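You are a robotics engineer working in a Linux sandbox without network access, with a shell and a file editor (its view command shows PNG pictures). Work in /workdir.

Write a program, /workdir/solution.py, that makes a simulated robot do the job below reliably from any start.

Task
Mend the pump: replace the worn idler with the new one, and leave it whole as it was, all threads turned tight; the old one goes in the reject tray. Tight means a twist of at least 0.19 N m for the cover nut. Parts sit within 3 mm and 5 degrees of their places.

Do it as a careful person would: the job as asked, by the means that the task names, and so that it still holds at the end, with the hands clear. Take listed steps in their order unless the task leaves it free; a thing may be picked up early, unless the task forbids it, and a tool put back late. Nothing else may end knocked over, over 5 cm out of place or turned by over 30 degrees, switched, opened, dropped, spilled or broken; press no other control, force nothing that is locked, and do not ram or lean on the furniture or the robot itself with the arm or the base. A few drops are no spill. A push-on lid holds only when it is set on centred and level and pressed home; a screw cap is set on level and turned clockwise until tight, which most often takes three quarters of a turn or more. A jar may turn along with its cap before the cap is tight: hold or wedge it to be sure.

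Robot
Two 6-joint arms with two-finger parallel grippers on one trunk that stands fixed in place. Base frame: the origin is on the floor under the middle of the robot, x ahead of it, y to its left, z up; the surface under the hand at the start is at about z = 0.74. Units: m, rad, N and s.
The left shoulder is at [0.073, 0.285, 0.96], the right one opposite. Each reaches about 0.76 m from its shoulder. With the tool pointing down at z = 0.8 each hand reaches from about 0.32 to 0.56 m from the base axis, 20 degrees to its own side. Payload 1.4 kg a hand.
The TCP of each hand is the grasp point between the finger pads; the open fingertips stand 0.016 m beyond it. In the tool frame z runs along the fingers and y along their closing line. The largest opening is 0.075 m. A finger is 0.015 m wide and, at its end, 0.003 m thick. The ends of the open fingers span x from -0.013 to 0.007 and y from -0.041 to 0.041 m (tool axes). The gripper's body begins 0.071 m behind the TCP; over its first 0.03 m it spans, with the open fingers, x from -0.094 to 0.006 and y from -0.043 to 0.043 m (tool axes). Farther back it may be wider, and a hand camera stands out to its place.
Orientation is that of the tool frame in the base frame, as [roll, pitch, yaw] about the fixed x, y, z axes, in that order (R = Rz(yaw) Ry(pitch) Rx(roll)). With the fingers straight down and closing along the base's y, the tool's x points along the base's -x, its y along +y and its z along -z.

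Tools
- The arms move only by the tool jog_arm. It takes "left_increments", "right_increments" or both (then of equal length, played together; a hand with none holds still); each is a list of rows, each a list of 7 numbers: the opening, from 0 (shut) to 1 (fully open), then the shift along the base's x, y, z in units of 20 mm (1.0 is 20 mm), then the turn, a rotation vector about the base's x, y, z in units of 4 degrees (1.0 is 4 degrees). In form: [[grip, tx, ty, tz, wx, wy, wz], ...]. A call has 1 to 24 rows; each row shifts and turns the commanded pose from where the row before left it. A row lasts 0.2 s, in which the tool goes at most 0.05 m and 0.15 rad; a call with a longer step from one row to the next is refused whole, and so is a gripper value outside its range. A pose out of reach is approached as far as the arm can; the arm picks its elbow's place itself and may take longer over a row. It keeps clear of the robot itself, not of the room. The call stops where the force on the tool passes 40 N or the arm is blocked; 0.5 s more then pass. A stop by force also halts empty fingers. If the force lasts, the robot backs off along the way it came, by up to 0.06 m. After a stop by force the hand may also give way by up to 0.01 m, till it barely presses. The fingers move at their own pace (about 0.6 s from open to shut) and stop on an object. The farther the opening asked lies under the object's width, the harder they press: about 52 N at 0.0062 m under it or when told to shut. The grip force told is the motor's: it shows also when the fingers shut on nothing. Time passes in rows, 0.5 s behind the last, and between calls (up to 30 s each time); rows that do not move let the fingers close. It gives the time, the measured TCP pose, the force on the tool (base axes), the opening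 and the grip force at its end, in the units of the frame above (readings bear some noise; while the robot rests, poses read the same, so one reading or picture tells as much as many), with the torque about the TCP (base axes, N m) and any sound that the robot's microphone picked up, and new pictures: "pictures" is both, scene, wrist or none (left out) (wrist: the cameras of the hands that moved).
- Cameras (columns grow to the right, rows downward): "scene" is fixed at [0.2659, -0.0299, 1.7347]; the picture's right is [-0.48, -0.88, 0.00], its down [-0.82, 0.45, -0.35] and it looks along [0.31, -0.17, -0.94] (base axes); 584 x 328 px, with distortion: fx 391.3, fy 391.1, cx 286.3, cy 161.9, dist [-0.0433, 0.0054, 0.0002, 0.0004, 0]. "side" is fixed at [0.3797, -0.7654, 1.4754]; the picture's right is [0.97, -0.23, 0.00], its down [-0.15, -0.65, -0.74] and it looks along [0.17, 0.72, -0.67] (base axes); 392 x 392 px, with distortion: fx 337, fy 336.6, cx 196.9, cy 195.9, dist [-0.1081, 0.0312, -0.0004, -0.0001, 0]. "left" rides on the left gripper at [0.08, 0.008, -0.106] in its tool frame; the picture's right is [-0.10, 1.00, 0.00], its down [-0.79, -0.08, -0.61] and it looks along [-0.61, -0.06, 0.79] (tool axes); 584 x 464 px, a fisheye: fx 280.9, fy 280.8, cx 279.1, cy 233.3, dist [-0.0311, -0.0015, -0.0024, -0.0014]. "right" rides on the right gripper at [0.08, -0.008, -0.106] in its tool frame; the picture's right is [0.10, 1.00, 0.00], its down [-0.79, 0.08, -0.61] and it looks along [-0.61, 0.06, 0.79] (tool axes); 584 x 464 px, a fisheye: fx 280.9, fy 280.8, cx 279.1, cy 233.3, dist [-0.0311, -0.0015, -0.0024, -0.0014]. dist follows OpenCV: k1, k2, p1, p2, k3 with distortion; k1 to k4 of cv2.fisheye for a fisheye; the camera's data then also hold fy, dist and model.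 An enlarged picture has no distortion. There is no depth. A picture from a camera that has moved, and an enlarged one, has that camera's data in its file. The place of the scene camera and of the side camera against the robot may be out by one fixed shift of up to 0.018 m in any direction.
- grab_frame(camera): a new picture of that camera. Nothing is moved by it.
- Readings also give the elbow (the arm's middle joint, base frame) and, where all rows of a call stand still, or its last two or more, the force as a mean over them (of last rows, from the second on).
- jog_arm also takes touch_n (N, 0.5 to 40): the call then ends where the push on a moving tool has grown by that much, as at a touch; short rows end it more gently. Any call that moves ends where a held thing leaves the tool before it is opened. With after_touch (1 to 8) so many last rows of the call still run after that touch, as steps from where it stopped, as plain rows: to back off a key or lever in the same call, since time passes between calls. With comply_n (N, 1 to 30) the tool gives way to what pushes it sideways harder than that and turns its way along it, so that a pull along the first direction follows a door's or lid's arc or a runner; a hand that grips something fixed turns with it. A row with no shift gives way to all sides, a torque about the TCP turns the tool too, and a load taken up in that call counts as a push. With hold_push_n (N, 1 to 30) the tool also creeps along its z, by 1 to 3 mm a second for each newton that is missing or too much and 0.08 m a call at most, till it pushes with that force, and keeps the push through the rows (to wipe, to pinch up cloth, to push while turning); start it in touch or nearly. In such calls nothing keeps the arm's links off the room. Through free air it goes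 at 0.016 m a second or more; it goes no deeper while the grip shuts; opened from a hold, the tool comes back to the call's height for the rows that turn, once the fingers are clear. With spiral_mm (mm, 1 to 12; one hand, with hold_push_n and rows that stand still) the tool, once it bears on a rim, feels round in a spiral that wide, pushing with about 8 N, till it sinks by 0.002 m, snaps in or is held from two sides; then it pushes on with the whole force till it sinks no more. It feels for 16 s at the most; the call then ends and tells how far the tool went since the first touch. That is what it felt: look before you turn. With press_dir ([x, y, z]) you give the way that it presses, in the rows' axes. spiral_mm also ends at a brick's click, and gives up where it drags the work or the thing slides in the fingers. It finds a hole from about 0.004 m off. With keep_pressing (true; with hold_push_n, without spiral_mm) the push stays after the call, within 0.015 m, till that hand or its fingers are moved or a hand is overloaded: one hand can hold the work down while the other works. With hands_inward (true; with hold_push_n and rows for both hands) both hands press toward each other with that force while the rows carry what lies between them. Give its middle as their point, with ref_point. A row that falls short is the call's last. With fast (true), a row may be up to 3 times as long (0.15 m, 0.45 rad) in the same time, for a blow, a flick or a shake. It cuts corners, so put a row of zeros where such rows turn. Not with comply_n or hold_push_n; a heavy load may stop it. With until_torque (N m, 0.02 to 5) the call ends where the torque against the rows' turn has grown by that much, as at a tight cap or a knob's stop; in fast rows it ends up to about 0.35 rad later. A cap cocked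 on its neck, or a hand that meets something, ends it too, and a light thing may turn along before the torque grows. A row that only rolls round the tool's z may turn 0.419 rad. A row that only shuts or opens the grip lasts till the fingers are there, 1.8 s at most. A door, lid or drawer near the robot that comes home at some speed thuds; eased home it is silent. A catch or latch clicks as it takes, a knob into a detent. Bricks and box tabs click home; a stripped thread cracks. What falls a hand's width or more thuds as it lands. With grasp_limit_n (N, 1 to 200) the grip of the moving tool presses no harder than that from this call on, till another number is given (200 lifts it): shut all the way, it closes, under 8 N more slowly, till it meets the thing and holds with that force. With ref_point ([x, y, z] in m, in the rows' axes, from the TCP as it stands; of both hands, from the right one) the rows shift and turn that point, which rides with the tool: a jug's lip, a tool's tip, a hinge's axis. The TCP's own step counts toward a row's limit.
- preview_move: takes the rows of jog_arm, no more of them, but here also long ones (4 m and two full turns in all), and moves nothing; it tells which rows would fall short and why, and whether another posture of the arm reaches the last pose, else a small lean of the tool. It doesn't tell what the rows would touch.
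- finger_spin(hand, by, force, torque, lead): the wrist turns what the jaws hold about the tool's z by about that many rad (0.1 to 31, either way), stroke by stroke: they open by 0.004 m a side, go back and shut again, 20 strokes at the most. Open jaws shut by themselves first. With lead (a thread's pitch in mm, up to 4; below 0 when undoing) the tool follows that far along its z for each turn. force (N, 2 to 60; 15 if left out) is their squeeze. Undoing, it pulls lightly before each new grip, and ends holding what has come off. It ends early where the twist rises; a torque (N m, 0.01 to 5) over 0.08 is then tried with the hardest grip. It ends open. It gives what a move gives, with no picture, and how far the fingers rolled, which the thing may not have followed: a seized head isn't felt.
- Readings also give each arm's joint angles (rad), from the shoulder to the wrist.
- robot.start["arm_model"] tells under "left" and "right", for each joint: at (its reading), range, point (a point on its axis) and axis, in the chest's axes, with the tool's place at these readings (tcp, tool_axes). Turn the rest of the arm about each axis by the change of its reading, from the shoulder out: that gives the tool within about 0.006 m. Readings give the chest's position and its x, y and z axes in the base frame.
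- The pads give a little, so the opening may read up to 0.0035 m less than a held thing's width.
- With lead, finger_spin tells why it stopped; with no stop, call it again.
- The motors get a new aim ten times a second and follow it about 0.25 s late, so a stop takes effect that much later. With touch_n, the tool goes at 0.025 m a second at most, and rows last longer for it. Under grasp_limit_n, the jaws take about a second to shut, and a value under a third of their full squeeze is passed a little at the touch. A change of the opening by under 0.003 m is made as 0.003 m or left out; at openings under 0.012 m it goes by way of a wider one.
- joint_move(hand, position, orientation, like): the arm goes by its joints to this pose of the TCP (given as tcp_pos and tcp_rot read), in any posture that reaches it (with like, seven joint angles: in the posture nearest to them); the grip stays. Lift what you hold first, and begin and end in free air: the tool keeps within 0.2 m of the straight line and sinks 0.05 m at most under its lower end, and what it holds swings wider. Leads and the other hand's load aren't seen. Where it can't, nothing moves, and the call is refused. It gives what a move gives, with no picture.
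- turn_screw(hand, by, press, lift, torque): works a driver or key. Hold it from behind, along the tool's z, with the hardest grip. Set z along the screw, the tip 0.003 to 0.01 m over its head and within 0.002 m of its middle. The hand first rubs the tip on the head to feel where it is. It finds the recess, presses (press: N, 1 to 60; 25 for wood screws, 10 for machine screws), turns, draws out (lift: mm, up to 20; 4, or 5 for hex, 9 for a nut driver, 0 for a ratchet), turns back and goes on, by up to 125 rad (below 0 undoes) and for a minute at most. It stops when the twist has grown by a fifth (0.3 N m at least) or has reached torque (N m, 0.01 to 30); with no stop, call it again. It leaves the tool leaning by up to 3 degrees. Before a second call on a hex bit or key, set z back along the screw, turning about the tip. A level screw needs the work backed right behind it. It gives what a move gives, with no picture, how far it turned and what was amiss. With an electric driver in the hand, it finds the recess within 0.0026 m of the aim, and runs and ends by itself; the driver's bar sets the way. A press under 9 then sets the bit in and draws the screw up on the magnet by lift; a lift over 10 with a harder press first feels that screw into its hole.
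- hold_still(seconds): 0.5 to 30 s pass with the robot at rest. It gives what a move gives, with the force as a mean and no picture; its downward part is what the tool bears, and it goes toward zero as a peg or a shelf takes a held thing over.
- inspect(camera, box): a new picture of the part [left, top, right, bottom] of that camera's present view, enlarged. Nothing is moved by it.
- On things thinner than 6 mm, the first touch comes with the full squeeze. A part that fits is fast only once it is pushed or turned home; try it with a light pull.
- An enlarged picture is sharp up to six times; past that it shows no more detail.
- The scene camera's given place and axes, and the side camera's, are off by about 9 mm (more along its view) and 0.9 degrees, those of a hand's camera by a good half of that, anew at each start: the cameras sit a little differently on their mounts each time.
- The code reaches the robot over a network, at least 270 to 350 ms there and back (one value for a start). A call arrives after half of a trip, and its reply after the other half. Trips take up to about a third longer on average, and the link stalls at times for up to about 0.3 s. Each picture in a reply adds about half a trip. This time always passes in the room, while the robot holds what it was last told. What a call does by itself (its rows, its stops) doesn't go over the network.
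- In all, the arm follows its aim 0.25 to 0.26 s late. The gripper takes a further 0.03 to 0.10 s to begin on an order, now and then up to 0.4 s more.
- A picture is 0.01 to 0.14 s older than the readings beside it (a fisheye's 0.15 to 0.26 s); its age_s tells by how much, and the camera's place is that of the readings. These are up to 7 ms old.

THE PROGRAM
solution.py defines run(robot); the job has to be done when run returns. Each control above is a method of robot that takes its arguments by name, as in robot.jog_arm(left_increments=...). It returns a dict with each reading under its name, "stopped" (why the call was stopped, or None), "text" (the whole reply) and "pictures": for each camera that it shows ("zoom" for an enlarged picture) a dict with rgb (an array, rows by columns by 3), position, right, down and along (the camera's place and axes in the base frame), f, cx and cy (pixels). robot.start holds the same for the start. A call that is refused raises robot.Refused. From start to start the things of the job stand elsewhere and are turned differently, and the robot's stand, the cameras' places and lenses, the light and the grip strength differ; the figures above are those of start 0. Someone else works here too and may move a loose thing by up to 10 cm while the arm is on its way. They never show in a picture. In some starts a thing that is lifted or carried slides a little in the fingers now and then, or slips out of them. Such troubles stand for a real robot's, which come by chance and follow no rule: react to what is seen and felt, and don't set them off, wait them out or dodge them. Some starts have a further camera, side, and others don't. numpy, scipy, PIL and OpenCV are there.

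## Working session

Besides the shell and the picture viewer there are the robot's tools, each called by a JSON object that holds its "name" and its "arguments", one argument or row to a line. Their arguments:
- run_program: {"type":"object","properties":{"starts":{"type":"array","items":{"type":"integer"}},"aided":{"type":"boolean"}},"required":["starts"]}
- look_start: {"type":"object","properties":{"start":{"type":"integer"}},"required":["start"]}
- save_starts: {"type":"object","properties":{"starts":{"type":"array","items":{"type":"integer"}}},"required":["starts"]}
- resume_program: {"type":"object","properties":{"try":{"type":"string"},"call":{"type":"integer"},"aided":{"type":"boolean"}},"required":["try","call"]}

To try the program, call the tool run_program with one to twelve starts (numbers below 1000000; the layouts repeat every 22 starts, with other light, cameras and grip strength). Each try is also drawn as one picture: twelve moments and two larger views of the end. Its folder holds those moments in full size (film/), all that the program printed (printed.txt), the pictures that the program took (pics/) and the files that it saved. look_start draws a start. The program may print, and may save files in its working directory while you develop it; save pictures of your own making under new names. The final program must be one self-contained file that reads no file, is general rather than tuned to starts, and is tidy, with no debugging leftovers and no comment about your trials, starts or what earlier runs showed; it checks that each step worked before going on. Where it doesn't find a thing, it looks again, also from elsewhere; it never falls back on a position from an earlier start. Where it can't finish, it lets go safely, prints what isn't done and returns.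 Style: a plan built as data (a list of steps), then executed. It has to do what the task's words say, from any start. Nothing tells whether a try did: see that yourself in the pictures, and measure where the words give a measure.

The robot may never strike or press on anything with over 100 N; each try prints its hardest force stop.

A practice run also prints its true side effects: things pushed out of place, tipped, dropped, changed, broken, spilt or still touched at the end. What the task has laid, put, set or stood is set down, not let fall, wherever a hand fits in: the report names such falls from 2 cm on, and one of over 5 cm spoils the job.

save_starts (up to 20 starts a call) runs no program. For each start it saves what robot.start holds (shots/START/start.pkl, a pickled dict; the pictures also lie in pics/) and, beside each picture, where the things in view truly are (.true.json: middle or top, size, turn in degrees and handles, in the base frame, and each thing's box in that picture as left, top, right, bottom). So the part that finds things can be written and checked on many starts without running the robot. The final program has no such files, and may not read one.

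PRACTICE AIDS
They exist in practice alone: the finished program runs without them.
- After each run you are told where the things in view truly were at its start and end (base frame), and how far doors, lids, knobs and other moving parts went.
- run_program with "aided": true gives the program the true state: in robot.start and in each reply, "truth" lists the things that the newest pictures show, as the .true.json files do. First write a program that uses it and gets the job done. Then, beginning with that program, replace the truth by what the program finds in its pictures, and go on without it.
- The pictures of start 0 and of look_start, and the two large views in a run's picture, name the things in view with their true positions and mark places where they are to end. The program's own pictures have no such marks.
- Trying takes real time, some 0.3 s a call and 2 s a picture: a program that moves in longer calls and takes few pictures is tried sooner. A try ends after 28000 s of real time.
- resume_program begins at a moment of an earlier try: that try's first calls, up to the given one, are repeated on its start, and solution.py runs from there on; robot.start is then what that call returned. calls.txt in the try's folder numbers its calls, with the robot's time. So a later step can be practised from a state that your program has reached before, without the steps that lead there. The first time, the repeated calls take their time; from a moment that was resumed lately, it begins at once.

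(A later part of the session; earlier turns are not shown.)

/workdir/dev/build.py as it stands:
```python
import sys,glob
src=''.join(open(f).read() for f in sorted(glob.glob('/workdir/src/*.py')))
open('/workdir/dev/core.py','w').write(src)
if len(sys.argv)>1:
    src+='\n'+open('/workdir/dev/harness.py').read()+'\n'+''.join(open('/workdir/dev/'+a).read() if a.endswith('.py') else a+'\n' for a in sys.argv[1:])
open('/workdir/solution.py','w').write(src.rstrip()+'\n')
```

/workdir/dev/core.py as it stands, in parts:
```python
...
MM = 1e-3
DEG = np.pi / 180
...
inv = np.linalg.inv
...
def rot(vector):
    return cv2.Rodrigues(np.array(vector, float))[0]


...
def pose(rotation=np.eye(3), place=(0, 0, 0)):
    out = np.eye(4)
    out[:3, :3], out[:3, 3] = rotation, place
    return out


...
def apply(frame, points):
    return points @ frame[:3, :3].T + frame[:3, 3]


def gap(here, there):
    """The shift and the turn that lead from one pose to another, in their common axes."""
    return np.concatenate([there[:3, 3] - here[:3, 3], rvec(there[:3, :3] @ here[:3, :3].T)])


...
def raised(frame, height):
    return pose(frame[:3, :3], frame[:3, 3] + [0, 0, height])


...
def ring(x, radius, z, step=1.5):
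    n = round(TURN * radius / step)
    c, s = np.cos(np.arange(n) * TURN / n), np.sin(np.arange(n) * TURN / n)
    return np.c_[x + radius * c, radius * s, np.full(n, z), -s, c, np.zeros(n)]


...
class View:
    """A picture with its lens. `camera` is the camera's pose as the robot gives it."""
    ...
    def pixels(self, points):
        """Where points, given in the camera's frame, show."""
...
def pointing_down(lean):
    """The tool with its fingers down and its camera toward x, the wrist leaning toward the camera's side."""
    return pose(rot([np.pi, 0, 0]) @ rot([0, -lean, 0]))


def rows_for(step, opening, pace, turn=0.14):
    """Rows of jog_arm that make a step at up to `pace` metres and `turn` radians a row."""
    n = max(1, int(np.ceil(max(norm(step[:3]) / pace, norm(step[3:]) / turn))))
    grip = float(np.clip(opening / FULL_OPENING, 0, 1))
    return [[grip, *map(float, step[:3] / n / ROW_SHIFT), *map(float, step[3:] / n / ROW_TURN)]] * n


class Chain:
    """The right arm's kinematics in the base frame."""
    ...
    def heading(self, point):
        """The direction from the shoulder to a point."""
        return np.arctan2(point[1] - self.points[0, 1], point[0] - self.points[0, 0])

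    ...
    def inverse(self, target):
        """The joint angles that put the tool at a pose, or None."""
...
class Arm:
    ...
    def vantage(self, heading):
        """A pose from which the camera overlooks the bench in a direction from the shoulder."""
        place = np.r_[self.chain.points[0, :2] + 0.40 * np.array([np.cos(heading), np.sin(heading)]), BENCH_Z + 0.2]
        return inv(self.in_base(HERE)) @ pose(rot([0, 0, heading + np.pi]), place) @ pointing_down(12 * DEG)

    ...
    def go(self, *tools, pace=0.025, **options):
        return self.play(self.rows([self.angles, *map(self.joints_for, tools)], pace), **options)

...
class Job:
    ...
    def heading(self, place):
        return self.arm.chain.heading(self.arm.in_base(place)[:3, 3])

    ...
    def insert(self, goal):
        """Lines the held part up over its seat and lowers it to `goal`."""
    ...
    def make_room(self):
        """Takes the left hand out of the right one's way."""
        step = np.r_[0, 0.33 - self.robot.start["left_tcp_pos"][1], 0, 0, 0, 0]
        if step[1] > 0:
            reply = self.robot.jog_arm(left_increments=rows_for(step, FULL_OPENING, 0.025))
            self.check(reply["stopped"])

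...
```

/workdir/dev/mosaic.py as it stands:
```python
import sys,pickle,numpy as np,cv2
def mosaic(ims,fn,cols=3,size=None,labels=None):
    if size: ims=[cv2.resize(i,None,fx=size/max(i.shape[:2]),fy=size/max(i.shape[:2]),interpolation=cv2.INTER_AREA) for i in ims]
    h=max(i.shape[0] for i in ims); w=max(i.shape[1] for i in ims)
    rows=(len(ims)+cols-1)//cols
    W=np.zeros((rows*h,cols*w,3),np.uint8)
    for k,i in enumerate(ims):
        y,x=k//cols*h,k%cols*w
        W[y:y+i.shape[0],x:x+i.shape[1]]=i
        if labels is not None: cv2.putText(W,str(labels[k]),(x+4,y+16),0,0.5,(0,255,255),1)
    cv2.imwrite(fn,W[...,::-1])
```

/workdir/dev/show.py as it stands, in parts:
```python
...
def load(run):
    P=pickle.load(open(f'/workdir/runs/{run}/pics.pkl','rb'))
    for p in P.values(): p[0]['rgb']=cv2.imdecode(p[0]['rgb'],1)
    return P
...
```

```bash
cd /workdir; sed -n '/===== 4/,/===== 6/p' runs/011_start0/printed.txt | cut -c1-210 | grep -v '^ *> regrip\|= gauge' | head -120; echo; sed -n '/===== 9/,$p' runs/011_start2/printed.txt | cut -c1-230 | head -40
```

```text
===== 4 unscrew ('first nut',) #34 t69.8 cpu15
= stroke(first nut) -> (0.1745,-3.0406,0.1010)
> take(first nut, [-4.   -0.41 23.43] yaw-174.2 lean10.0) #34 t69.8
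  see #36 0.88/810 jump [ 0.26  1.29 -0.49] r[ 0.38  0.   -0.2 ] tool [ 52.97   1.47 112.92] yaw-174.1 lean9.8
  > steer(first nut, ., 0.0030) #36 t75.8
    see #38 0.88/824 jump [-2.27 -0.04  1.05] r[0.12 0.   0.26] tool [ 52.91  -1.29 108.07] yaw-174.9 lean10.1
  > steer(first nut, ., 0.0012) #38 t79.2
    see #40 0.87/829 jump [ 0.05 -0.25 -0.05] r[ 0.    0.11 -0.08] tool [53.15 -0.73 83.79] yaw-174.3 lean9.8
  #42 {'grasp_limit_n': 35} t86.7 F[-4.2, 0.6, 0.3] M[-0.01, -0.17, 0.02] w0.025 g30.1 
  see #46 0.86/720 jump [0.39 0.04 0.01] r[-0.01 -0.07 -0.81] tool [54.12  0.17 77.68] yaw-172.9 lean10.1
  #48 {'grasp_limit_n': 35} t102.9 F[-0.9, 0.0, 0.7] M[0.0, 0.07, 0.02] w0.025 g30.5 
= regrip(first nut, 0.1745, 0.1010, -3.0406) -> 0.0010
  see #52 0.88/754 jump [-1.01  0.17  0.08] r[ 0.08  0.01 -0.62] tool [52.28  0.53 80.11] yaw-175.2 lean9.9
  #54 {'grasp_limit_n': 35} t119.3 F[3.0, -1.1, 3.9] M[0.04, 0.02, 0.0] w0.025 g30.3 
= regrip(first nut, 0.1745, 0.1010, -3.0406) -> 0.0016
  see #58 0.88/749 jump [ 0.67  0.35 -0.21] r[ 0.13  0.02 -1.13] tool [54.35 -0.38 79.95] yaw-174.9 lean9.9
  #60 {'grasp_limit_n': 35} t135.8 F[2.9, -0.8, 0.5] M[0.05, 0.09, 0.04] w0.025 g31.0 
= regrip(first nut, 0.1745, 0.1010, -3.0406) -> 0.0022
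  see #64 0.89/752 jump [-0.32 -0.13 -0.16] r[ 0.01 -0.01 -1.31] tool [53.62 -1.15 81.1 ] yaw-175.7 lean9.9
  #66 {'grasp_limit_n': 35} t152.0 F[2.2, -0.2, 4.0] M[-0.03, 0.02, 0.02] w0.025 g31.5 
= regrip(first nut, 0.1745, 0.1010, -3.0406) -> 0.0028
  see #70 0.88/744 jump [-0.79 -0.05 -0.16] r[ 0.1   0.04 -1.03] tool [53.57  0.   81.55] yaw-175.6 lean9.8
  #72 {'grasp_limit_n': 35} t168.2 F[2.1, -0.5, 4.6] M[0.02, 0.02, 0.03] w0.025 g30.3 
= regrip(first nut, 0.1745, 0.1010, -3.0406) -> 0.0034
  see #76 0.87/746 jump [-0.38  0.25 -0.03] r[ 0.01  0.03 -0.78] tool [53.7  -1.31 82.44] yaw-176.1 lean9.9
  #78 {'grasp_limit_n': 35} t184.5 F[-0.9, -0.2, 0.2] M[0.06, -0.01, 0.0] w0.025 g29.9 
= regrip(first nut, 0.1745, 0.1010, -3.0406) -> 0.0040
> comes_off() #79 t190.1
  see #81 0.81/98 0.89/496 jump [ 2.63  0.29 -1.39] r[-0.24  0.2  -0.36] carried [58.37  0.24 60.96] r[  1.02  -0.98 179.14] hand [ 0.25 -0.29 20.67]
= comes_off() -> False
  see #85 0.89/752 jump [-2.41 -0.46  0.72] r[ 0.31 -0.18 -0.75] tool [53.58 -0.15 82.45] yaw-175.2 lean10.4
  #87 {'grasp_limit_n': 35} t204.5 F[-3.6, -0.2, 0.8] M[0.0, -0.01, 0.04] w0.0246 g30.6 
= regrip(first nut, 0.1745, 0.1010, -3.0406) -> 0.0047
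> comes_off() #88 t210.1
  see #90 0.82/97 0.92/525 jump [ 2.62  0.31 -1.06] r[-0.19  0.24 -0.38] carried [58.11  0.22 61.41] r[  1.37  -1.12 178.26] hand [ 1.06 -0.33 23.62]
= comes_off() -> False
  see #94 0.87/744 jump [-2.88  0.07  1.02] r[ 0.43 -0.19 -0.29] tool [52.73  0.12 83.48] yaw-175.9 lean10.5
  #96 {'grasp_limit_n': 35} t224.8 F[-0.5, 0.7, 0.2] M[0.02, 0.03, 0.01] w0.0246 g31.5 
= regrip(first nut, 0.1745, 0.1010, -3.0406) -> 0.0052
> comes_off() #97 t230.4
  see #99 0.83/100 0.92/524 jump [ 2.26  0.28 -1.48] r[-0.12  0.23 -0.21] carried [58.2   0.15 62.11] r[  1.15  -0.69 179.43] hand [ 0.74 -0.29 22.88]
= comes_off() -> False
  see #103 0.88/745 jump [-1.65 -0.34  1.38] r[ 0.28 -0.06 -1.01] tool [53.69 -0.65 84.99] yaw-175.6 lean10.6
  #104 {'grasp_limit_n': 35} t244.0 F[-0.8, 0.5, 0.2] M[0.02, 0.03, 0.05] w0.025 g30.3 
= regrip(first nut, 0.1745, 0.1010, -3.0406) -> 0.0059
> comes_off() #105 t249.7
  see #107 0.82/101 0.93/536 jump [ 2.39  0.67 -1.16] r[-0.21  0.19 -0.31] carried [58.69  0.25 63.05] r[  0.78  -0.72 178.93] hand [ 0.79 -0.36 22.71]
= comes_off() -> False
  see #111 0.89/737 jump [-2.72 -0.25  0.67] r[ 0.41 -0.17 -0.51] tool [53.49 -0.77 84.39] yaw-175.7 lean11.1
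  #113 {'grasp_limit_n': 35} t264.4 F[2.3, 0.7, 2.1] M[0.01, 0.02, 0.0] w0.0246 g30.7 
= regrip(first nut, 0.1745, 0.1010, -3.0406) -> 0.0063
> comes_off() #114 t270.1
  see #116 0.83/100 0.92/548 jump [ 1.98 -0.21 -1.35] r[-0.2   0.09 -0.23] carried [59.21  0.27 64.72] r[  1.91  -1.29 179.43] hand [ 2.42 -0.5  22.34]
= comes_off() -> True
> lift() #116 t271.5
  #117 {'touch_n': 25} t273.9 F[-0.1, 0.4, -2.1] M[0.01, 0.01, 0.0] w0.0246 g30.9 
===== 5 park ('first nut',) #117 t273.9 cpu27
= choose_goal(.) -> [-130. -100.    0.] r[  0.   0. 120.]
> set_down([-130. -100.    0.] r[  0.   0. 120.]) #117 t273.9
  #119 {'touch_n': 6} t282.6 F[-1.3, -0.1, 2.4] M[-0.02, -0.05, 0.0] w0.0246 g31.0 stopped in row 10 (right hand): the force on the tool changed by as much as was asked; the commanded pose now lies on the row's
  #120 {'touch_n': 6} t284.2 F[-1.6, -1.4, 0.3] M[-0.03, 0.04, 0.02] w0.0246 g31.0 stopped in row 4 (right hand): the force on the tool changed by as much as was asked; the commanded pose now lies on the row's 
  examine #123 first nut True 0.72/105 guess [-130. -100.    0.] -> [-130.53 -100.13    2.72] r[  0.   0. 120.]
===== 6 unscrew ('second nut',) #123 t287.2 cpu27

===== 9 discard ('worn idler',) #299 t624.4 cpu54
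= choose_grip(worn idler, .) -> [-4.02 -0.   38.43] yaw180.0 lean10.0
> take(worn idler, [-4.02 -0.   38.43] yaw180.0 lean10.0) #299 t624.4
  see #301 0.88/777 jump [-2.83  0.72  0.01] r[ 0.14 -0.41  0.07] tool [ 10.2   -1.35 103.81] yaw-165.1 lean10.1
  > steer(worn idler, ., 0.0030) #301 t636.1
    see #303 0.88/740 jump [-0.87 -0.69  0.09] r[-0.14 -0.07  0.05] tool [13.8  -1.63 91.14] yaw-165.8 lean10.0
  > steer(worn idler, ., 0.0012) #303 t639.3
    see #305 0.89/701 jump [ 0.62 -0.09 -0.09] r[-0.16 -0.11  0.08] tool [14.03 -0.96 66.02] yaw-165.0 lean9.9
  #307 {'grasp_limit_n': 45} t646.4 F[0.2, 0.3, 2.2] M[0.02, 0.0, -0.05] w0.0133 g46.6 
> lift() #307 t646.4
  #308 {'touch_n': 25} t648.6 F[1.1, 1.0, -2.8] M[0.04, -0.03, 0.0] w0.0133 g46.3 
= choose_goal(.) -> [-262.51   21.06   15.52] r[ 28.68 -10.37 132.57]
examine #311 tray True 0.62/169 guess [-262.51   21.06    2.98] -> [-276.98   29.85    4.97] r[0.   0.   2.85]
= choose_goal(.) -> [-255.01   30.94   17.51] r[ 28.74 -10.23 132.57]
> set_down([-255.01   30.94   17.51] r[ 28.74 -10.23 132.57]) #311 t656.2
  #313 {'touch_n': 6} t663.0 F[0.1, 0.1, -0.6] M[-0.03, 0.05, -0.03] w0.0133 g45.9 
  #314 {'touch_n': 6} t664.6 F[-0.2, -0.4, 3.5] M[-0.04, 0.08, 0.04] w0.0133 g45.7 stopped in row 4 (right hand): the force on the tool changed by as much as was asked; the commanded pose now lies on the row's line, as far along a
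  examine #317 worn idler False 0.38/66 guess [-255.01   30.94   17.51] -> 
Looking again: the worn idler has been moved.
> find(worn idler) #317 t667.6
  > overlook(0.8182) #317 t667.6
    see #319 0.77/664 jump [ 3.61 -0.95 -1.15] r[ 0.09  0.15 -0.08] tool [ -87.38 -128.79  197.14] yaw-43.9 lean12.3
  = overlook(0.8182) -> .
  examine #321 worn idler True 0.94/165 guess [-44.4 -85.2   0. ] -> [-45.56 -85.41  -0.91] r[0.   0.   4.07]
= choose_grip(worn idler, .) -> [ 2.01 -3.49 38.43] yaw-60.0 lean10.0
> take(worn idler, [ 2.01 -3.49 38.43] yaw-60.0 lean10.0) #321 t672.6
  examine #323 worn idler True 0.78/123 guess [-45.56 -85.41  -0.91] -> [-44.76 -83.86  -1.72] r[0.   0.   3.67]
  > steer(worn idler, ., 0.0030) #323 t709.0
    examine #325 worn idler True 0.81/128 guess [-44.76 -83.86  -1.72] -> [-44.82 -84.75  -1.02] r[0.  0.  3.9]
  > steer(worn idler, ., 0.0012) #325 t712.0
    examine #327 worn idler True 0.90/54 guess [-44.82 -84.75  -1.02] -> [-45.65 -83.07  -2.51] r[0.   0.   3.59]
    examine #329 worn idler True 0.87/53 guess [-45.65 -83.07  -2.51] -> [-45.88 -82.89  -2.68] r[0.   0.   3.67]
    examine #331 worn idler True 0.84/52 guess [-45.88 -82.89  -2.68] -> [-45.76 -83.21  -2.68] r[0.   0.   3.59]
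  #333 {'grasp_limit_n': 45} t724.8 F[-2.7, -2.5, 0.3] M[-0.01, -0.02, -0.03] w0.0131 g44.7 
> lift() #333 t724.8
  #334 {'touch_n': 25} t726.4 F[0.0, 0.8, -2.8] M[0.08, -0.02, -0.04] w0.0131 g44.5 
= choose_goal(.) -> [-255.01   30.94   17.51] r[18.29 15.65 14.78]
examine #336 tray True 0.73/200 guess [-276.98   29.85    4.97] -> [-275.57   29.43    6.63] r[0. 0. 3.]
= choose_goal(.) -> [-253.6    30.59   19.17] r[18.3  15.63 14.78]
> set_down([-253.6    30.59   19.17] r[18.3  15.63 14.78]) #336 t732.9
```

```bash
cd /workdir && cat > dev/bmap.py <<'E'
import sys,pickle,glob
sys.path.insert(0,'/workdir/dev')
from mosaic import *
ims=[]
for run in sys.argv[1:]:
    f=sorted(glob.glob(f'/workdir/runs/{run}/state_*.pkl'),key=lambda s:int(s.split('_')[-1][:-4]))[2]
    b,s=pickle.load(open(f,'rb'))['bench']
    im=np.zeros(b.shape+(3,),np.uint8);im[b]=(120,120,120);im[s]=(255,0,0)
    ims.append(cv2.resize(im[::-1],None,fx=3,fy=3,interpolation=cv2.INTER_NEAREST))
mosaic(ims,'/workdir/dev/m2.png',min(4,len(ims)),None,sys.argv[1:])
E
python3 dev/bmap.py 011_start0 011_start8 011_start2 011_start6
```

```text
(no output)
```

View /workdir/dev/m2.png

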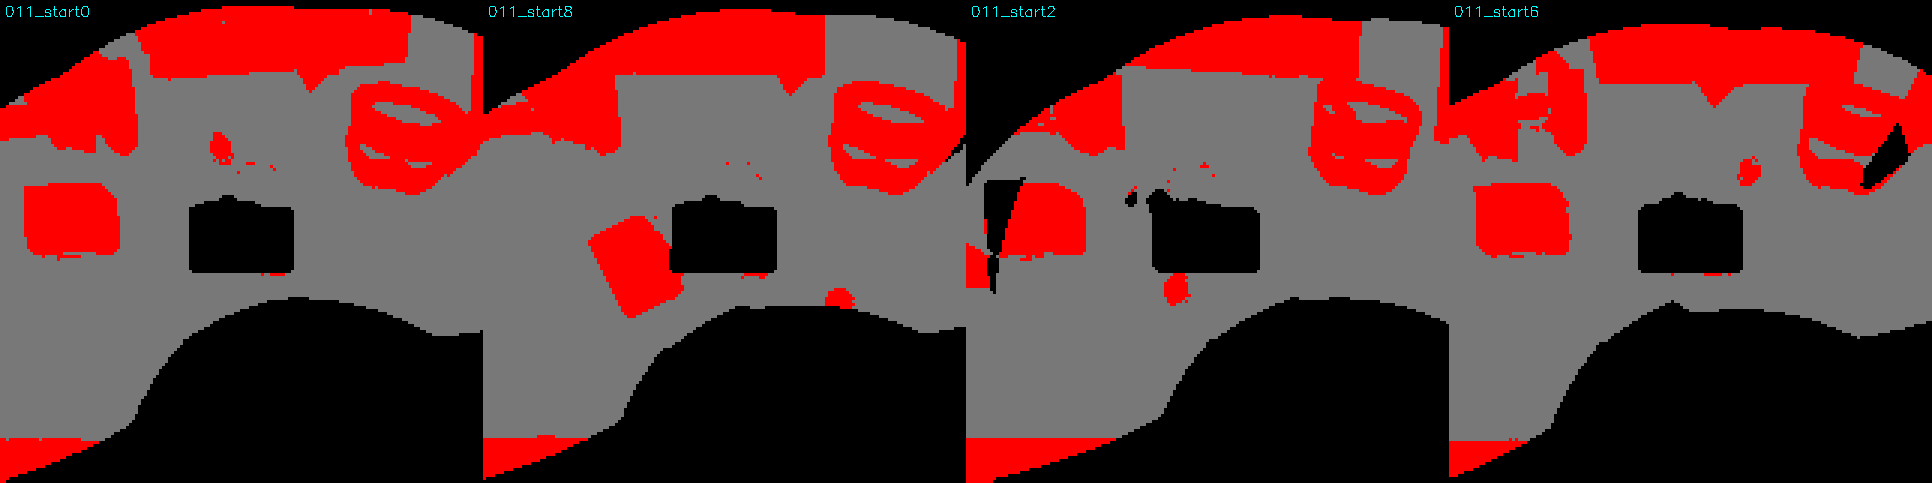

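```bash
cd /workdir && python3 - <<'E'
import pickle,sys
sys.path.insert(0,'dev')
from core import *
np.set_printoptions(precision=3,suppress=True,linewidth=200)
L=pickle.load(open('runs/011_start8/log.pkl','rb'))
for l in L[-8:-4]: print(l[0],l[2].get('touch_n'),[x for x in l[3]['text'].split('\n') if not x.startswith(('left','truth','chest'))][:14])
st=pickle.load(open('shots/0/start.pkl','rb'))
c=Chain(st);print(c.limits,c.points)
for z in (.775,.80,.83,.87,.94):
  for lean in (0,10,20,30,40,50,60):
    out=[]
    for rel in (0,60,90,180):
      ok=[]
      for r in np.arange(.15,.75,.005):
        p=np.r_[c.points[0,:2]+r*np.array([1,0]),z]
        T=pose(rot([0,0,np.pi+rel*DEG]),p)@pointing_down(lean*DEG)
        a=c.inverse(T)
        if a is not None and min((a-c.limits[:,0]).min(),(c.limits[:,1]-a).min(),a[2]-.3)>.04: ok.append(r)
      out.append((round(min(ok),3),round(max(ok),3)) if ok else None)
    print(z,lean,[tuple(map(float,o)) if o else o for o in out[:3]])
E
```

```text
303 None ['time_s: 637.7', 'right_tcp_pos: [0.2846, 0.0968, 0.8742]', 'right_tcp_rot: [3.14, 0.189, -3.054]', 'right_force: [-2.6, -3.3, -3.0]', 'right_moment: [0.04, -0.02, 0.05]', 'right_gripper_width: 0.0575', 'right_gripper_force: 53.5', 'right_joint angles: [1.033, 0.771, 0.0, 1.157, 1.101, 1.723, 0.937]', 'right_elbow: [0.164, -0.125, 1.1488]', "right joints allow a turn about the tool's z of: [1.047, -3.142]"]
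304 None ['time_s: 640.0', 'right_tcp_pos: [0.2735, 0.1049, 0.7776]', 'right_tcp_rot: [-3.141, 0.198, 3.138]', 'right_force: [-0.8, -0.7, -2.1]', 'right_moment: [0.0, 0.05, 0.0]', 'right_gripper_width: 0.0575', 'right_gripper_force: 53.4', 'right_joint angles: [1.065, 0.89, 0.0, 1.34, 0.813, 1.744, 1.061]', 'right_elbow: [0.169, -0.1028, 1.1259]', "right joints allow a turn about the tool's z of: [0.873, -2.269]"]
305 6 ['time_s: 643.0', 'right_tcp_pos: [0.2738, 0.107, 0.7716]', 'right_tcp_rot: [3.135, 0.201, 3.138]', 'right_force: [-0.4, -0.5, -1.9]', 'right_moment: [0.0, 0.07, -0.01]', 'right_gripper_width: 0.0575', 'right_gripper_force: 54.0', 'right_joint angles: [1.068, 0.904, 0.0, 1.344, 0.792, 1.744, 1.061]', 'right_elbow: [0.1701, -0.1009, 1.123]', "right joints allow a turn about the tool's z of: [0.873, -2.094]"]
306 6 ['time_s: 645.8', 'right_tcp_pos: [0.2738, 0.107, 0.7716]', 'right_tcp_rot: [3.135, 0.201, 3.138]', 'right_force: [-0.3, -0.2, -1.4]', 'right_moment: [0.01, 0.02, 0.0]', 'right_gripper_width: 0.0575', 'right_gripper_force: 54.1', 'right_joint angles: [1.068, 0.904, 0.0, 1.344, 0.792, 1.744, 1.061]', 'right_elbow: [0.1701, -0.1009, 1.123]', "right joints allow a turn about the tool's z of: [0.873, -2.094]"]
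[[-2.583  3.019]
 [-1.536  2.059]
 [ 0.035  3.054]
 [-1.536  1.536]
 [ 0.035  3.107]
 [-2.059  2.059]] [[ 0.06  -0.3    0.919]
 [ 0.079 -0.296  0.96 ]
 [ 0.118 -0.287  1.221]
 [ 0.364 -0.232  1.234]
 [ 0.402 -0.223  1.161]
 [ 0.364 -0.232  1.125]]
0.775 0 [(0.15, 0.485), (0.15, 0.505), (0.15, 0.53)]
0.775 10 [(0.15, 0.53), (0.15, 0.53), (0.15, 0.53)]
0.775 20 [(0.15, 0.57), (0.15, 0.55), (0.15, 0.53)]
0.775 30 [(0.19, 0.615), (0.15, 0.57), (0.15, 0.525)]
0.775 40 [(0.235, 0.655), (0.15, 0.59), (0.2, 0.52)]
0.775 50 [(0.275, 0.69), (0.15, 0.605), (0.325, 0.505)]
0.775 60 [(0.3, 0.72), (0.175, 0.62), None]
0.8 0 [(0.15, 0.485), (0.15, 0.505), (0.15, 0.525)]
0.8 10 [(0.15, 0.525), (0.15, 0.525), (0.15, 0.525)]
0.8 20 [(0.15, 0.57), (0.15, 0.545), (0.15, 0.525)]
0.8 30 [(0.17, 0.61), (0.15, 0.565), (0.15, 0.52)]
0.8 40 [(0.22, 0.65), (0.15, 0.585), (0.2, 0.515)]
0.8 50 [(0.27, 0.69), (0.15, 0.605), (0.325, 0.5)]
0.8 60 [(0.305, 0.72), (0.175, 0.62), None]
0.83 0 [(0.15, 0.475), (0.15, 0.5), (0.15, 0.52)]
0.83 10 [(0.15, 0.52), (0.15, 0.52), (0.15, 0.52)]
0.83 20 [(0.15, 0.56), (0.15, 0.54), (0.15, 0.52)]
0.83 30 [(0.15, 0.605), (0.15, 0.56), (0.15, 0.515)]
0.83 40 [(0.19, 0.645), (0.15, 0.58), (0.2, 0.505)]
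0.83 50 [(0.255, 0.685), (0.15, 0.6), (0.325, 0.485)]
0.83 60 [(0.3, 0.72), (0.175, 0.62), None]
0.87 0 [(0.15, 0.465), (0.15, 0.485), (0.15, 0.505)]
0.87 10 [(0.15, 0.51), (0.15, 0.51), (0.15, 0.505)]
0.87 20 [(0.15, 0.55), (0.15, 0.53), (0.15, 0.505)]
0.87 30 [(0.15, 0.595), (0.15, 0.55), (0.15, 0.495)]
0.87 40 [(0.15, 0.64), (0.15, 0.57), (0.2, 0.485)]
0.87 50 [(0.155, 0.68), (0.15, 0.59), (0.325, 0.465)]
0.87 60 [(0.275, 0.715), (0.175, 0.61), None]
0.94 0 [(0.15, 0.415), (0.15, 0.435), (0.15, 0.46)]
0.94 10 [(0.15, 0.475), (0.15, 0.47), (0.15, 0.455)]
0.94 20 [(0.15, 0.525), (0.15, 0.5), (0.15, 0.45)]
0.94 30 [(0.15, 0.57), (0.15, 0.525), (0.15, 0.44)]
0.94 40 [(0.15, 0.615), (0.15, 0.545), (0.2, 0.42)]
0.94 50 [(0.15, 0.66), (0.15, 0.57), (0.325, 0.375)]
0.94 60 [(0.17, 0.7), (0.175, 0.59), None]
```

```bash
cd /workdir && python3 - <<'E'
import pickle,sys,glob
for run in ('011_start8','011_start6'):
  L=pickle.load(open(f'runs/{run}/log.pkl','rb'))
  for l in L[-6:-4]: print(l[0],l[3].keys(),'\n',l[3]['text'][:1500],'\n')
E
```

```text
305 dict_keys(['stopped', 'text', 'time_s', 'left_tcp_pos', 'left_tcp_rot', 'left_force', 'left_moment', 'left_gripper_width', 'left_gripper_force', 'left_joint angles', 'left_elbow', 'right_tcp_pos', 'right_tcp_rot', 'right_force', 'right_moment', 'right_gripper_width', 'right_gripper_force', 'right_joint angles', 'right_elbow', "right joints allow a turn about the tool's z of", 'chest position', 'chest axes', 'truth']) 
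 time_s: 643.0
left_tcp_pos: [0.2735, 0.331, 0.9946]
left_tcp_rot: [-3.138, -0.002, 3.141]
left_force: [0.3, -0.8, -0.8]
left_moment: [0.0, 0.0, 0.01]
left_gripper_width: 0.075
left_gripper_force: 0.0
left_joint angles: [-0.122, -0.045, 0.0, 1.813, 1.377, 1.567, -0.122]
left_elbow: [0.0682, 0.301, 1.2241]
right_tcp_pos: [0.2738, 0.107, 0.7716]
right_tcp_rot: [3.135, 0.201, 3.138]
right_force: [-0.4, -0.5, -1.9]
right_moment: [0.0, 0.07, -0.01]
right_gripper_width: 0.0575
right_gripper_force: 54.0
right_joint angles: [1.068, 0.904, 0.0, 1.344, 0.792, 1.744, 1.061]
right_elbow: [0.1701, -0.1009, 1.123]
right joints allow a turn about the tool's z of: [0.873, -2.094]
chest position: [0.0, -0.0001, 0.9599]
chest axes: [[1.0, 0.0, 0.0], [0.0, 1.0, 0.0], [0.0, 0.0, 1.0]] 

306 dict_keys(['stopped', 'text', 'time_s', 'left_tcp_pos', 'left_tcp_rot', 'left_force', 'left_moment', 'left_gripper_width', 'left_gripper_force', 'left_joint angles', 'left_elbow', 'right_tcp_pos', 'right_tcp_rot', 'right_force', 'right_moment', 'right_gripper_width', 'right_gripper_force', 'right_joint angles', 'right_elbow', "right joints allow a turn about the tool's z of", 'chest position', 'chest axes', 'truth']) 
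 time_s: 645.8
left_tcp_pos: [0.2735, 0.331, 0.9946]
left_tcp_rot: [-3.138, -0.002, 3.141]
left_force: [0.1, -1.4, -0.3]
left_moment: [-0.03, -0.02, 0.0]
left_gripper_width: 0.075
left_gripper_force: 0.1
left_joint angles: [-0.122, -0.045, 0.0, 1.813, 1.377, 1.567, -0.122]
left_elbow: [0.0682, 0.301, 1.2241]
right_tcp_pos: [0.2738, 0.107, 0.7716]
right_tcp_rot: [3.135, 0.201, 3.138]
right_force: [-0.3, -0.2, -1.4]
right_moment: [0.01, 0.02, 0.0]
right_gripper_width: 0.0575
right_gripper_force: 54.1
right_joint angles: [1.068, 0.904, 0.0, 1.344, 0.792, 1.744, 1.061]
right_elbow: [0.1701, -0.1009, 1.123]
right joints allow a turn about the tool's z of: [0.873, -2.094]
chest position: [0.0, -0.0001, 0.9599]
chest axes: [[1.0, 0.0, 0.0], [0.0, 1.0, 0.0], [0.0, 0.0, 1.0]] 

311 dict_keys(['stopped', 'text', 'time_s', 'left_tcp_pos', 'left_tcp_rot', 'left_force', 'left_moment', 'left_gripper_width', 'left_gripper_force', 'left_joint angles', 'left_elbow', 'right_tcp_pos', 'right_tcp_rot', 'right_force', 'right_moment', 'right_gripper_width', 'right_gripper_force', 'right_joint angles', 'right_elbow', "right joints allow a turn about the tool's z of", 'chest position', 'chest axes', 'truth']) 
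 time_s: 640.5
left_tcp_pos: [0.2705, 0.3309, 0.9951]
left_tcp_rot: [-3.136, -0.005, 3.14]
left_force: [0.1, 0.5, 0.1]
left_moment: [0.03, 0.02, 0.01]
left_gripper_width: 0.0751
left_gripper_force: 0.1
left_joint angles: [-0.124, -0.054, 0.0, 1.819, 1.382, 1.566, -0.124]
left_elbow: [0.0658, 0.3011, 1.2239]
right_tcp_pos: [0.2663, 0.0513, 0.7674]
right_tcp_rot: [-3.084, 0.136, -3.135]
right_force: [0.7, 0.0, -1.1]
right_moment: [-0.04, 0.05, 0.02]
right_gripper_width: 0.0575
right_gripper_force: 54.2
right_joint angles: [1.009, 0.801, 0.0, 1.562, 0.754, 1.717, 1.004]
right_elbow: [0.172, -0.1231, 1.1439]
right joints allow a turn about the tool's z of: [1.047, -2.094]
chest position: [0.0001, -0.0, 0.9602]
chest axes: [[1.0, 0.0, 0.0], [0.0, 1.0, 0.0], [0.0, 0.0, 1.0]] 

312 dict_keys(['stopped', 'text', 'time_s', 'left_tcp_pos', 'left_tcp_rot', 'left_force', 'left_moment', 'left_gripper_width', 'left_gripper_force', 'left_joint angles', 'left_elbow', 'right_tcp_pos', 'right_tcp_rot', 'right_force', 'right_moment', 'right_gripper_width', 'right_gripper_force', 'right_joint angles', 'right_elbow', "right joints allow a turn about the tool's z of", 'chest position', 'chest axes', 'truth']) 
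 time_s: 643.3
left_tcp_pos: [0.2705, 0.3309, 0.9951]
left_tcp_rot: [-3.136, -0.005, 3.14]
left_force: [1.3, -0.5, -0.2]
left_moment: [0.01, -0.01, 0.01]
left_gripper_width: 0.0751
left_gripper_force: 0.0
left_joint angles: [-0.124, -0.054, 0.0, 1.819, 1.382, 1.566, -0.124]
left_elbow: [0.0658, 0.3011, 1.2239]
right_tcp_pos: [0.2663, 0.0513, 0.7674]
right_tcp_rot: [-3.084, 0.136, -3.135]
right_force: [0.3, 0.2, -2.2]
right_moment: [-0.01, 0.05, -0.01]
right_gripper_width: 0.0575
right_gripper_force: 54.1
right_joint angles: [1.009, 0.801, 0.0, 1.562, 0.754, 1.717, 1.004]
right_elbow: [0.172, -0.1231, 1.1439]
right joints allow a turn about the tool's z of: [1.047, -2.094]
chest position: [0.0001, -0.0, 0.9602]
chest axes: [[1.0, 0.0, 0.0], [0.0, 1.0, 0.0], [0.0, 0.0, 1.0]] 
```

View /workdir/runs/011_start8/film.png

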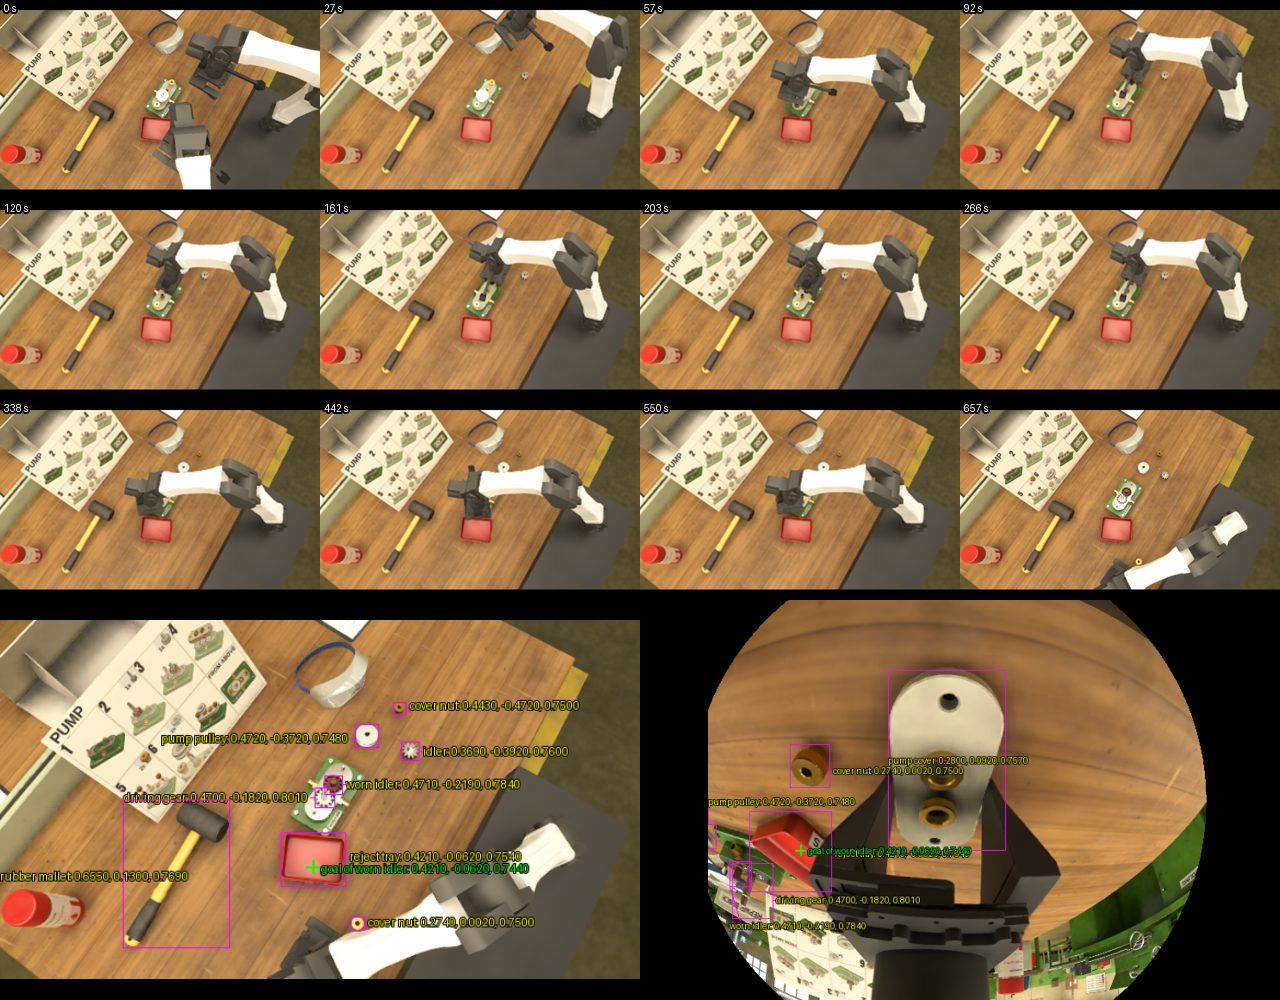

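```bash
cd /workdir && cat > dev/e4.py <<'E'
def EXPERIMENT(job):
    job.make_room(); arm=job.arm; r=job.robot.r
    arm.go(arm.vantage(0)); seen=set()
    for rel in (0,-60,60,-100,100):
        print('rel',rel)
        for x in (.22,.26,.30,.34,.38):
            row=''
            for y in np.arange(.15,-.61,-.075):
                h=arm.chain.heading([x,y]); T=pose(rot([0,0,h+np.pi+rel*DEG]),[x,y,.757])@pointing_down(10*DEG)
                rows=rows_for(gap(arm.read,raised(T,.1)),.075,.15,.4)+rows_for(gap(raised(T,.1),T),.075,.05)
                t=r.preview_move(right_increments=rows)['text']
                key=''.join(c for c in t if not c.isdigit())[:90]
                if key not in seen: seen.add(key); print(x,y,t[:400])
                row+=' X' if 'short' in t and 'no row' not in t.lower() else ' .'
            print(x,row)
E
python3 dev/build.py e4.py
```

```text
(no output)
```

{"name": "run_program", "arguments": {
  "starts": [0],
  "aided": true
}}

```text
start 0: the program ran to its end; ended at 90 s after 277 calls; force stops 0; side effects: none; picture: runs/012_start0/film.png
truly, at the start (base frame, m): idler middle [0.614, -0.168, 0.76], turned -140.0 degrees; pump cover middle [0.47, -0.2, 0.792], turned -90.0 degrees; pump pulley middle [0.47, -0.182, 0.83], turned -90.0 degrees; cover nut middle [0.47, -0.142, 0.806], turned -90.0 degrees; cover nut middle [0.47, -0.258, 0.806], turned -90.0 degrees; worn idler middle [0.471, -0.219, 0.784], turned 75.0 degrees; pump scrap top [0.495, 0.07, 0.744], turned -87.0 degrees; reject tray middle [0.495, 0.07, 0.754], turned -87.0 degrees; safety goggles middle [0.625, -0.46, 0.777], turned -102.0 degrees
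truly, at the end (base frame, m): driving gear middle [0.47, -0.182, 0.801], turned -90.0 degrees; idler middle [0.614, -0.168, 0.76], turned -140.0 degrees; pump cover middle [0.47, -0.2, 0.792], turned -90.0 degrees; pump pulley middle [0.47, -0.182, 0.83], turned -90.0 degrees; cover nut middle [0.47, -0.142, 0.806], turned -90.0 degrees; cover nut middle [0.47, -0.258, 0.806], turned -90.0 degrees; worn idler middle [0.471, -0.219, 0.784], turned 75.0 degrees; pump scrap top [0.495, 0.07, 0.744], turned -87.0 degrees; safety goggles middle [0.625, -0.46, 0.777], turned -102.0 degrees; leaflet middle [0.851, -0.255, 0.873], turned -86.0 degrees; reject tray middle [0.495, 0.07, 0.754], turned -87.0 degrees; rubber mallet middle [0.655, 0.13, 0.769], turned -86.0 degrees
m and 0.0 rad; no clear posture reaches the last pose from here; it does with the tool turned by [-0.122, 0.227, 0.035] rad about the base axes)
0.22 -0.07499999999999998 right hand would fall short: row 5 (row 5: the arm would meet the robot's body; short by 0.048 m and 0.0 rad; no clear posture reaches the last pose from here; it does with the tool turned by [-0.209, 0.157, 0.0] rad about the base axes)
0.22 -0.225 right hand would fall short: row 2, 3, 4 (row 2: the arm would meet the robot's body; short by 0.011 m and 0.017 rad; no clear posture reaches the last pose from here; it does with the tool turned by [-0.244, 0.087, -0.035] rad about the base axes)
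0.22 -0.6 every row is in reach
0.22  X X X X X X X X X X .
0.26  . . . . . X X X X . .
0.3  . . . . . . . . . . .
0.34 0.15 right hand would fall short: row 4, 5 (row 4: the arm can't take that pose from this posture; short by 0.023 m and 0.052 rad; another posture of the arm reaches the last pose)
0.34  X . . . . . . . . . .
0.38 0.15 right hand would fall short: row 4, 5, 6 (row 4: the arm can't take that pose from this posture; short by 0.059 m and 0.122 rad; no clear posture reaches the last pose from here; it does with the tool turned by [0.262, 0.052, 0.035] rad about the base axes)
0.38  X . . . . . . . . . .
rel -60
0.22  X X X X X X X X X . .
0.26  X X X X X X . . . . .
0.3  . . . . . . . . . . .
0.34 0.15 right hand would fall short: row 4, 5 (row 4: joint 4 at its end (1 is at the shoulder); short by 0.024 m and 0.0 rad; another posture of the arm reaches the last pose)
0.34  X . . . . . . . . . .
0.38 0.15 right hand would fall short: row 4, 5, 6 (row 4: joint 4 at its end (1 is at the shoulder); short by 0.06 m and 0.0 rad; no clear posture reaches the last pose from here; it does with the tool turned by [0.262, -0.017, 0.052] rad about the base axes)
0.38  X . . . . . . . . . .
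rel 60
0.22  X X X X X X X X . . .
0.26  . . . . . . . . . . .
0.3  . . . . . . . . . . .
0.34 0.15 right hand would fall short: row 6 (row 6: joint 4 at its end (1 is at the shoulder); short by 0.018 m and 0.07 rad; another posture of the arm reaches the last pose)
0.34  X . . . . . . . . . .
0.38  X . . . . . . . . . .
rel -100
0.22  X X X X X X X X X . .
0.26  X X . . . . . . . . .
0.3  . . . . . . . . . . .
0.34  X . . . . . . . . . .
0.38  X . . . . . . . . . .
rel 100
0.22  X X X X X X X X X . .
0.26  . . . X X . . . . . .
0.3  . . . . . . . . . . .
0.34  X . . . . . . . . . .
0.38  X . . . . . . . . . .
```

```bash
cd /workdir && cat runs/012_start0/printed.txt | cut -c1-450 | head -120
```

```text
rel 0
0.22 0.15 right hand would fall short: row 5, 6 (row 5: the arm would meet the robot's body; short by 0.005 m and 0.0 rad; no clear posture reaches the last pose from here; it does with the tool turned by [-0.122, 0.227, 0.035] rad about the base axes)
0.22 -0.07499999999999998 right hand would fall short: row 5 (row 5: the arm would meet the robot's body; short by 0.048 m and 0.0 rad; no clear posture reaches the last pose from here; it does with the tool turned by [-0.209, 0.157, 0.0] rad about the base axes)
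0.22 -0.225 right hand would fall short: row 2, 3, 4 (row 2: the arm would meet the robot's body; short by 0.011 m and 0.017 rad; no clear posture reaches the last pose from here; it does with the tool turned by [-0.244, 0.087, -0.035] rad about the base axes)
0.22 -0.6 every row is in reach
0.22  X X X X X X X X X X .
0.26  . . . . . X X X X . .
0.3  . . . . . . . . . . .
0.34 0.15 right hand would fall short: row 4, 5 (row 4: the arm can't take that pose from this posture; short by 0.023 m and 0.052 rad; another posture of the arm reaches the last pose)
0.34  X . . . . . . . . . .
0.38 0.15 right hand would fall short: row 4, 5, 6 (row 4: the arm can't take that pose from this posture; short by 0.059 m and 0.122 rad; no clear posture reaches the last pose from here; it does with the tool turned by [0.262, 0.052, 0.035] rad about the base axes)
0.38  X . . . . . . . . . .
rel -60
0.22  X X X X X X X X X . .
0.26  X X X X X X . . . . .
0.3  . . . . . . . . . . .
0.34 0.15 right hand would fall short: row 4, 5 (row 4: joint 4 at its end (1 is at the shoulder); short by 0.024 m and 0.0 rad; another posture of the arm reaches the last pose)
0.34  X . . . . . . . . . .
0.38 0.15 right hand would fall short: row 4, 5, 6 (row 4: joint 4 at its end (1 is at the shoulder); short by 0.06 m and 0.0 rad; no clear posture reaches the last pose from here; it does with the tool turned by [0.262, -0.017, 0.052] rad about the base axes)
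0.38  X . . . . . . . . . .
rel 60
0.22  X X X X X X X X . . .
0.26  . . . . . . . . . . .
0.3  . . . . . . . . . . .
0.34 0.15 right hand would fall short: row 6 (row 6: joint 4 at its end (1 is at the shoulder); short by 0.018 m and 0.07 rad; another posture of the arm reaches the last pose)
0.34  X . . . . . . . . . .
0.38  X . . . . . . . . . .
rel -100
0.22  X X X X X X X X X . .
0.26  X X . . . . . . . . .
0.3  . . . . . . . . . . .
0.34  X . . . . . . . . . .
0.38  X . . . . . . . . . .
rel 100
0.22  X X X X X X X X X . .
0.26  . . . X X . . . . . .
0.3  . . . . . . . . . . .
0.34  X . . . . . . . . . .
0.38  X . . . . . . . . . .
```

```bash
cd /workdir && python3 dev/show.py 011_start2 3 584 311 317 321 325 327 305 && python3 - <<'E'
import sys
sys.path.insert(0,'/workdir/dev')
from show import *
for run,ids in (('011_start2',[301,305,317,321,323,327]),('011_start0',[10,293,297]),('011_start8',[16])):
    P=load(run)
    for i in ids:
        p,s=P[i];v=View(p);C=inv(s['tool']@s['mount'])
        for n in('worn idler','new idler'):
            pl=s['parts'][n][0]
            if pl is None: continue
            px=v.pixels(apply(C@pl,ring(0,3,40.2,1)[:,:3]*MM))
            if px.min()<0 or px.max()>583: continue
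            c=v.rgb[px[:,1].astype(int),px[:,0].astype(int)].mean(0);print(run,i,n,c.round(),round(c[0]/c[2],2))
E
```

```text
011_start2 301 worn idler [92. 57. 35.] 2.66
011_start2 301 new idler [249. 249. 241.] 1.03
011_start2 305 worn idler [62. 41. 26.] 2.41
011_start2 317 worn idler [149.  57.  38.] 3.88
011_start2 321 worn idler [230. 226. 200.] 1.15
011_start2 321 new idler [229. 225. 199.] 1.15
011_start2 323 worn idler [78. 76. 58.] 1.34
011_start2 323 new idler [85. 82. 64.] 1.33
011_start2 327 worn idler [40. 38. 24.] 1.66
011_start2 327 new idler [39. 38. 24.] 1.63
011_start0 10 new idler [110. 102.  80.] 1.38
011_start0 293 worn idler [93. 56. 35.] 2.69
011_start0 293 new idler [116. 108.  83.] 1.39
011_start0 297 worn idler [66. 41. 26.] 2.49
011_start0 297 new idler [138. 126.  98.] 1.4
011_start8 16 new idler [238. 227. 213.] 1.12
```

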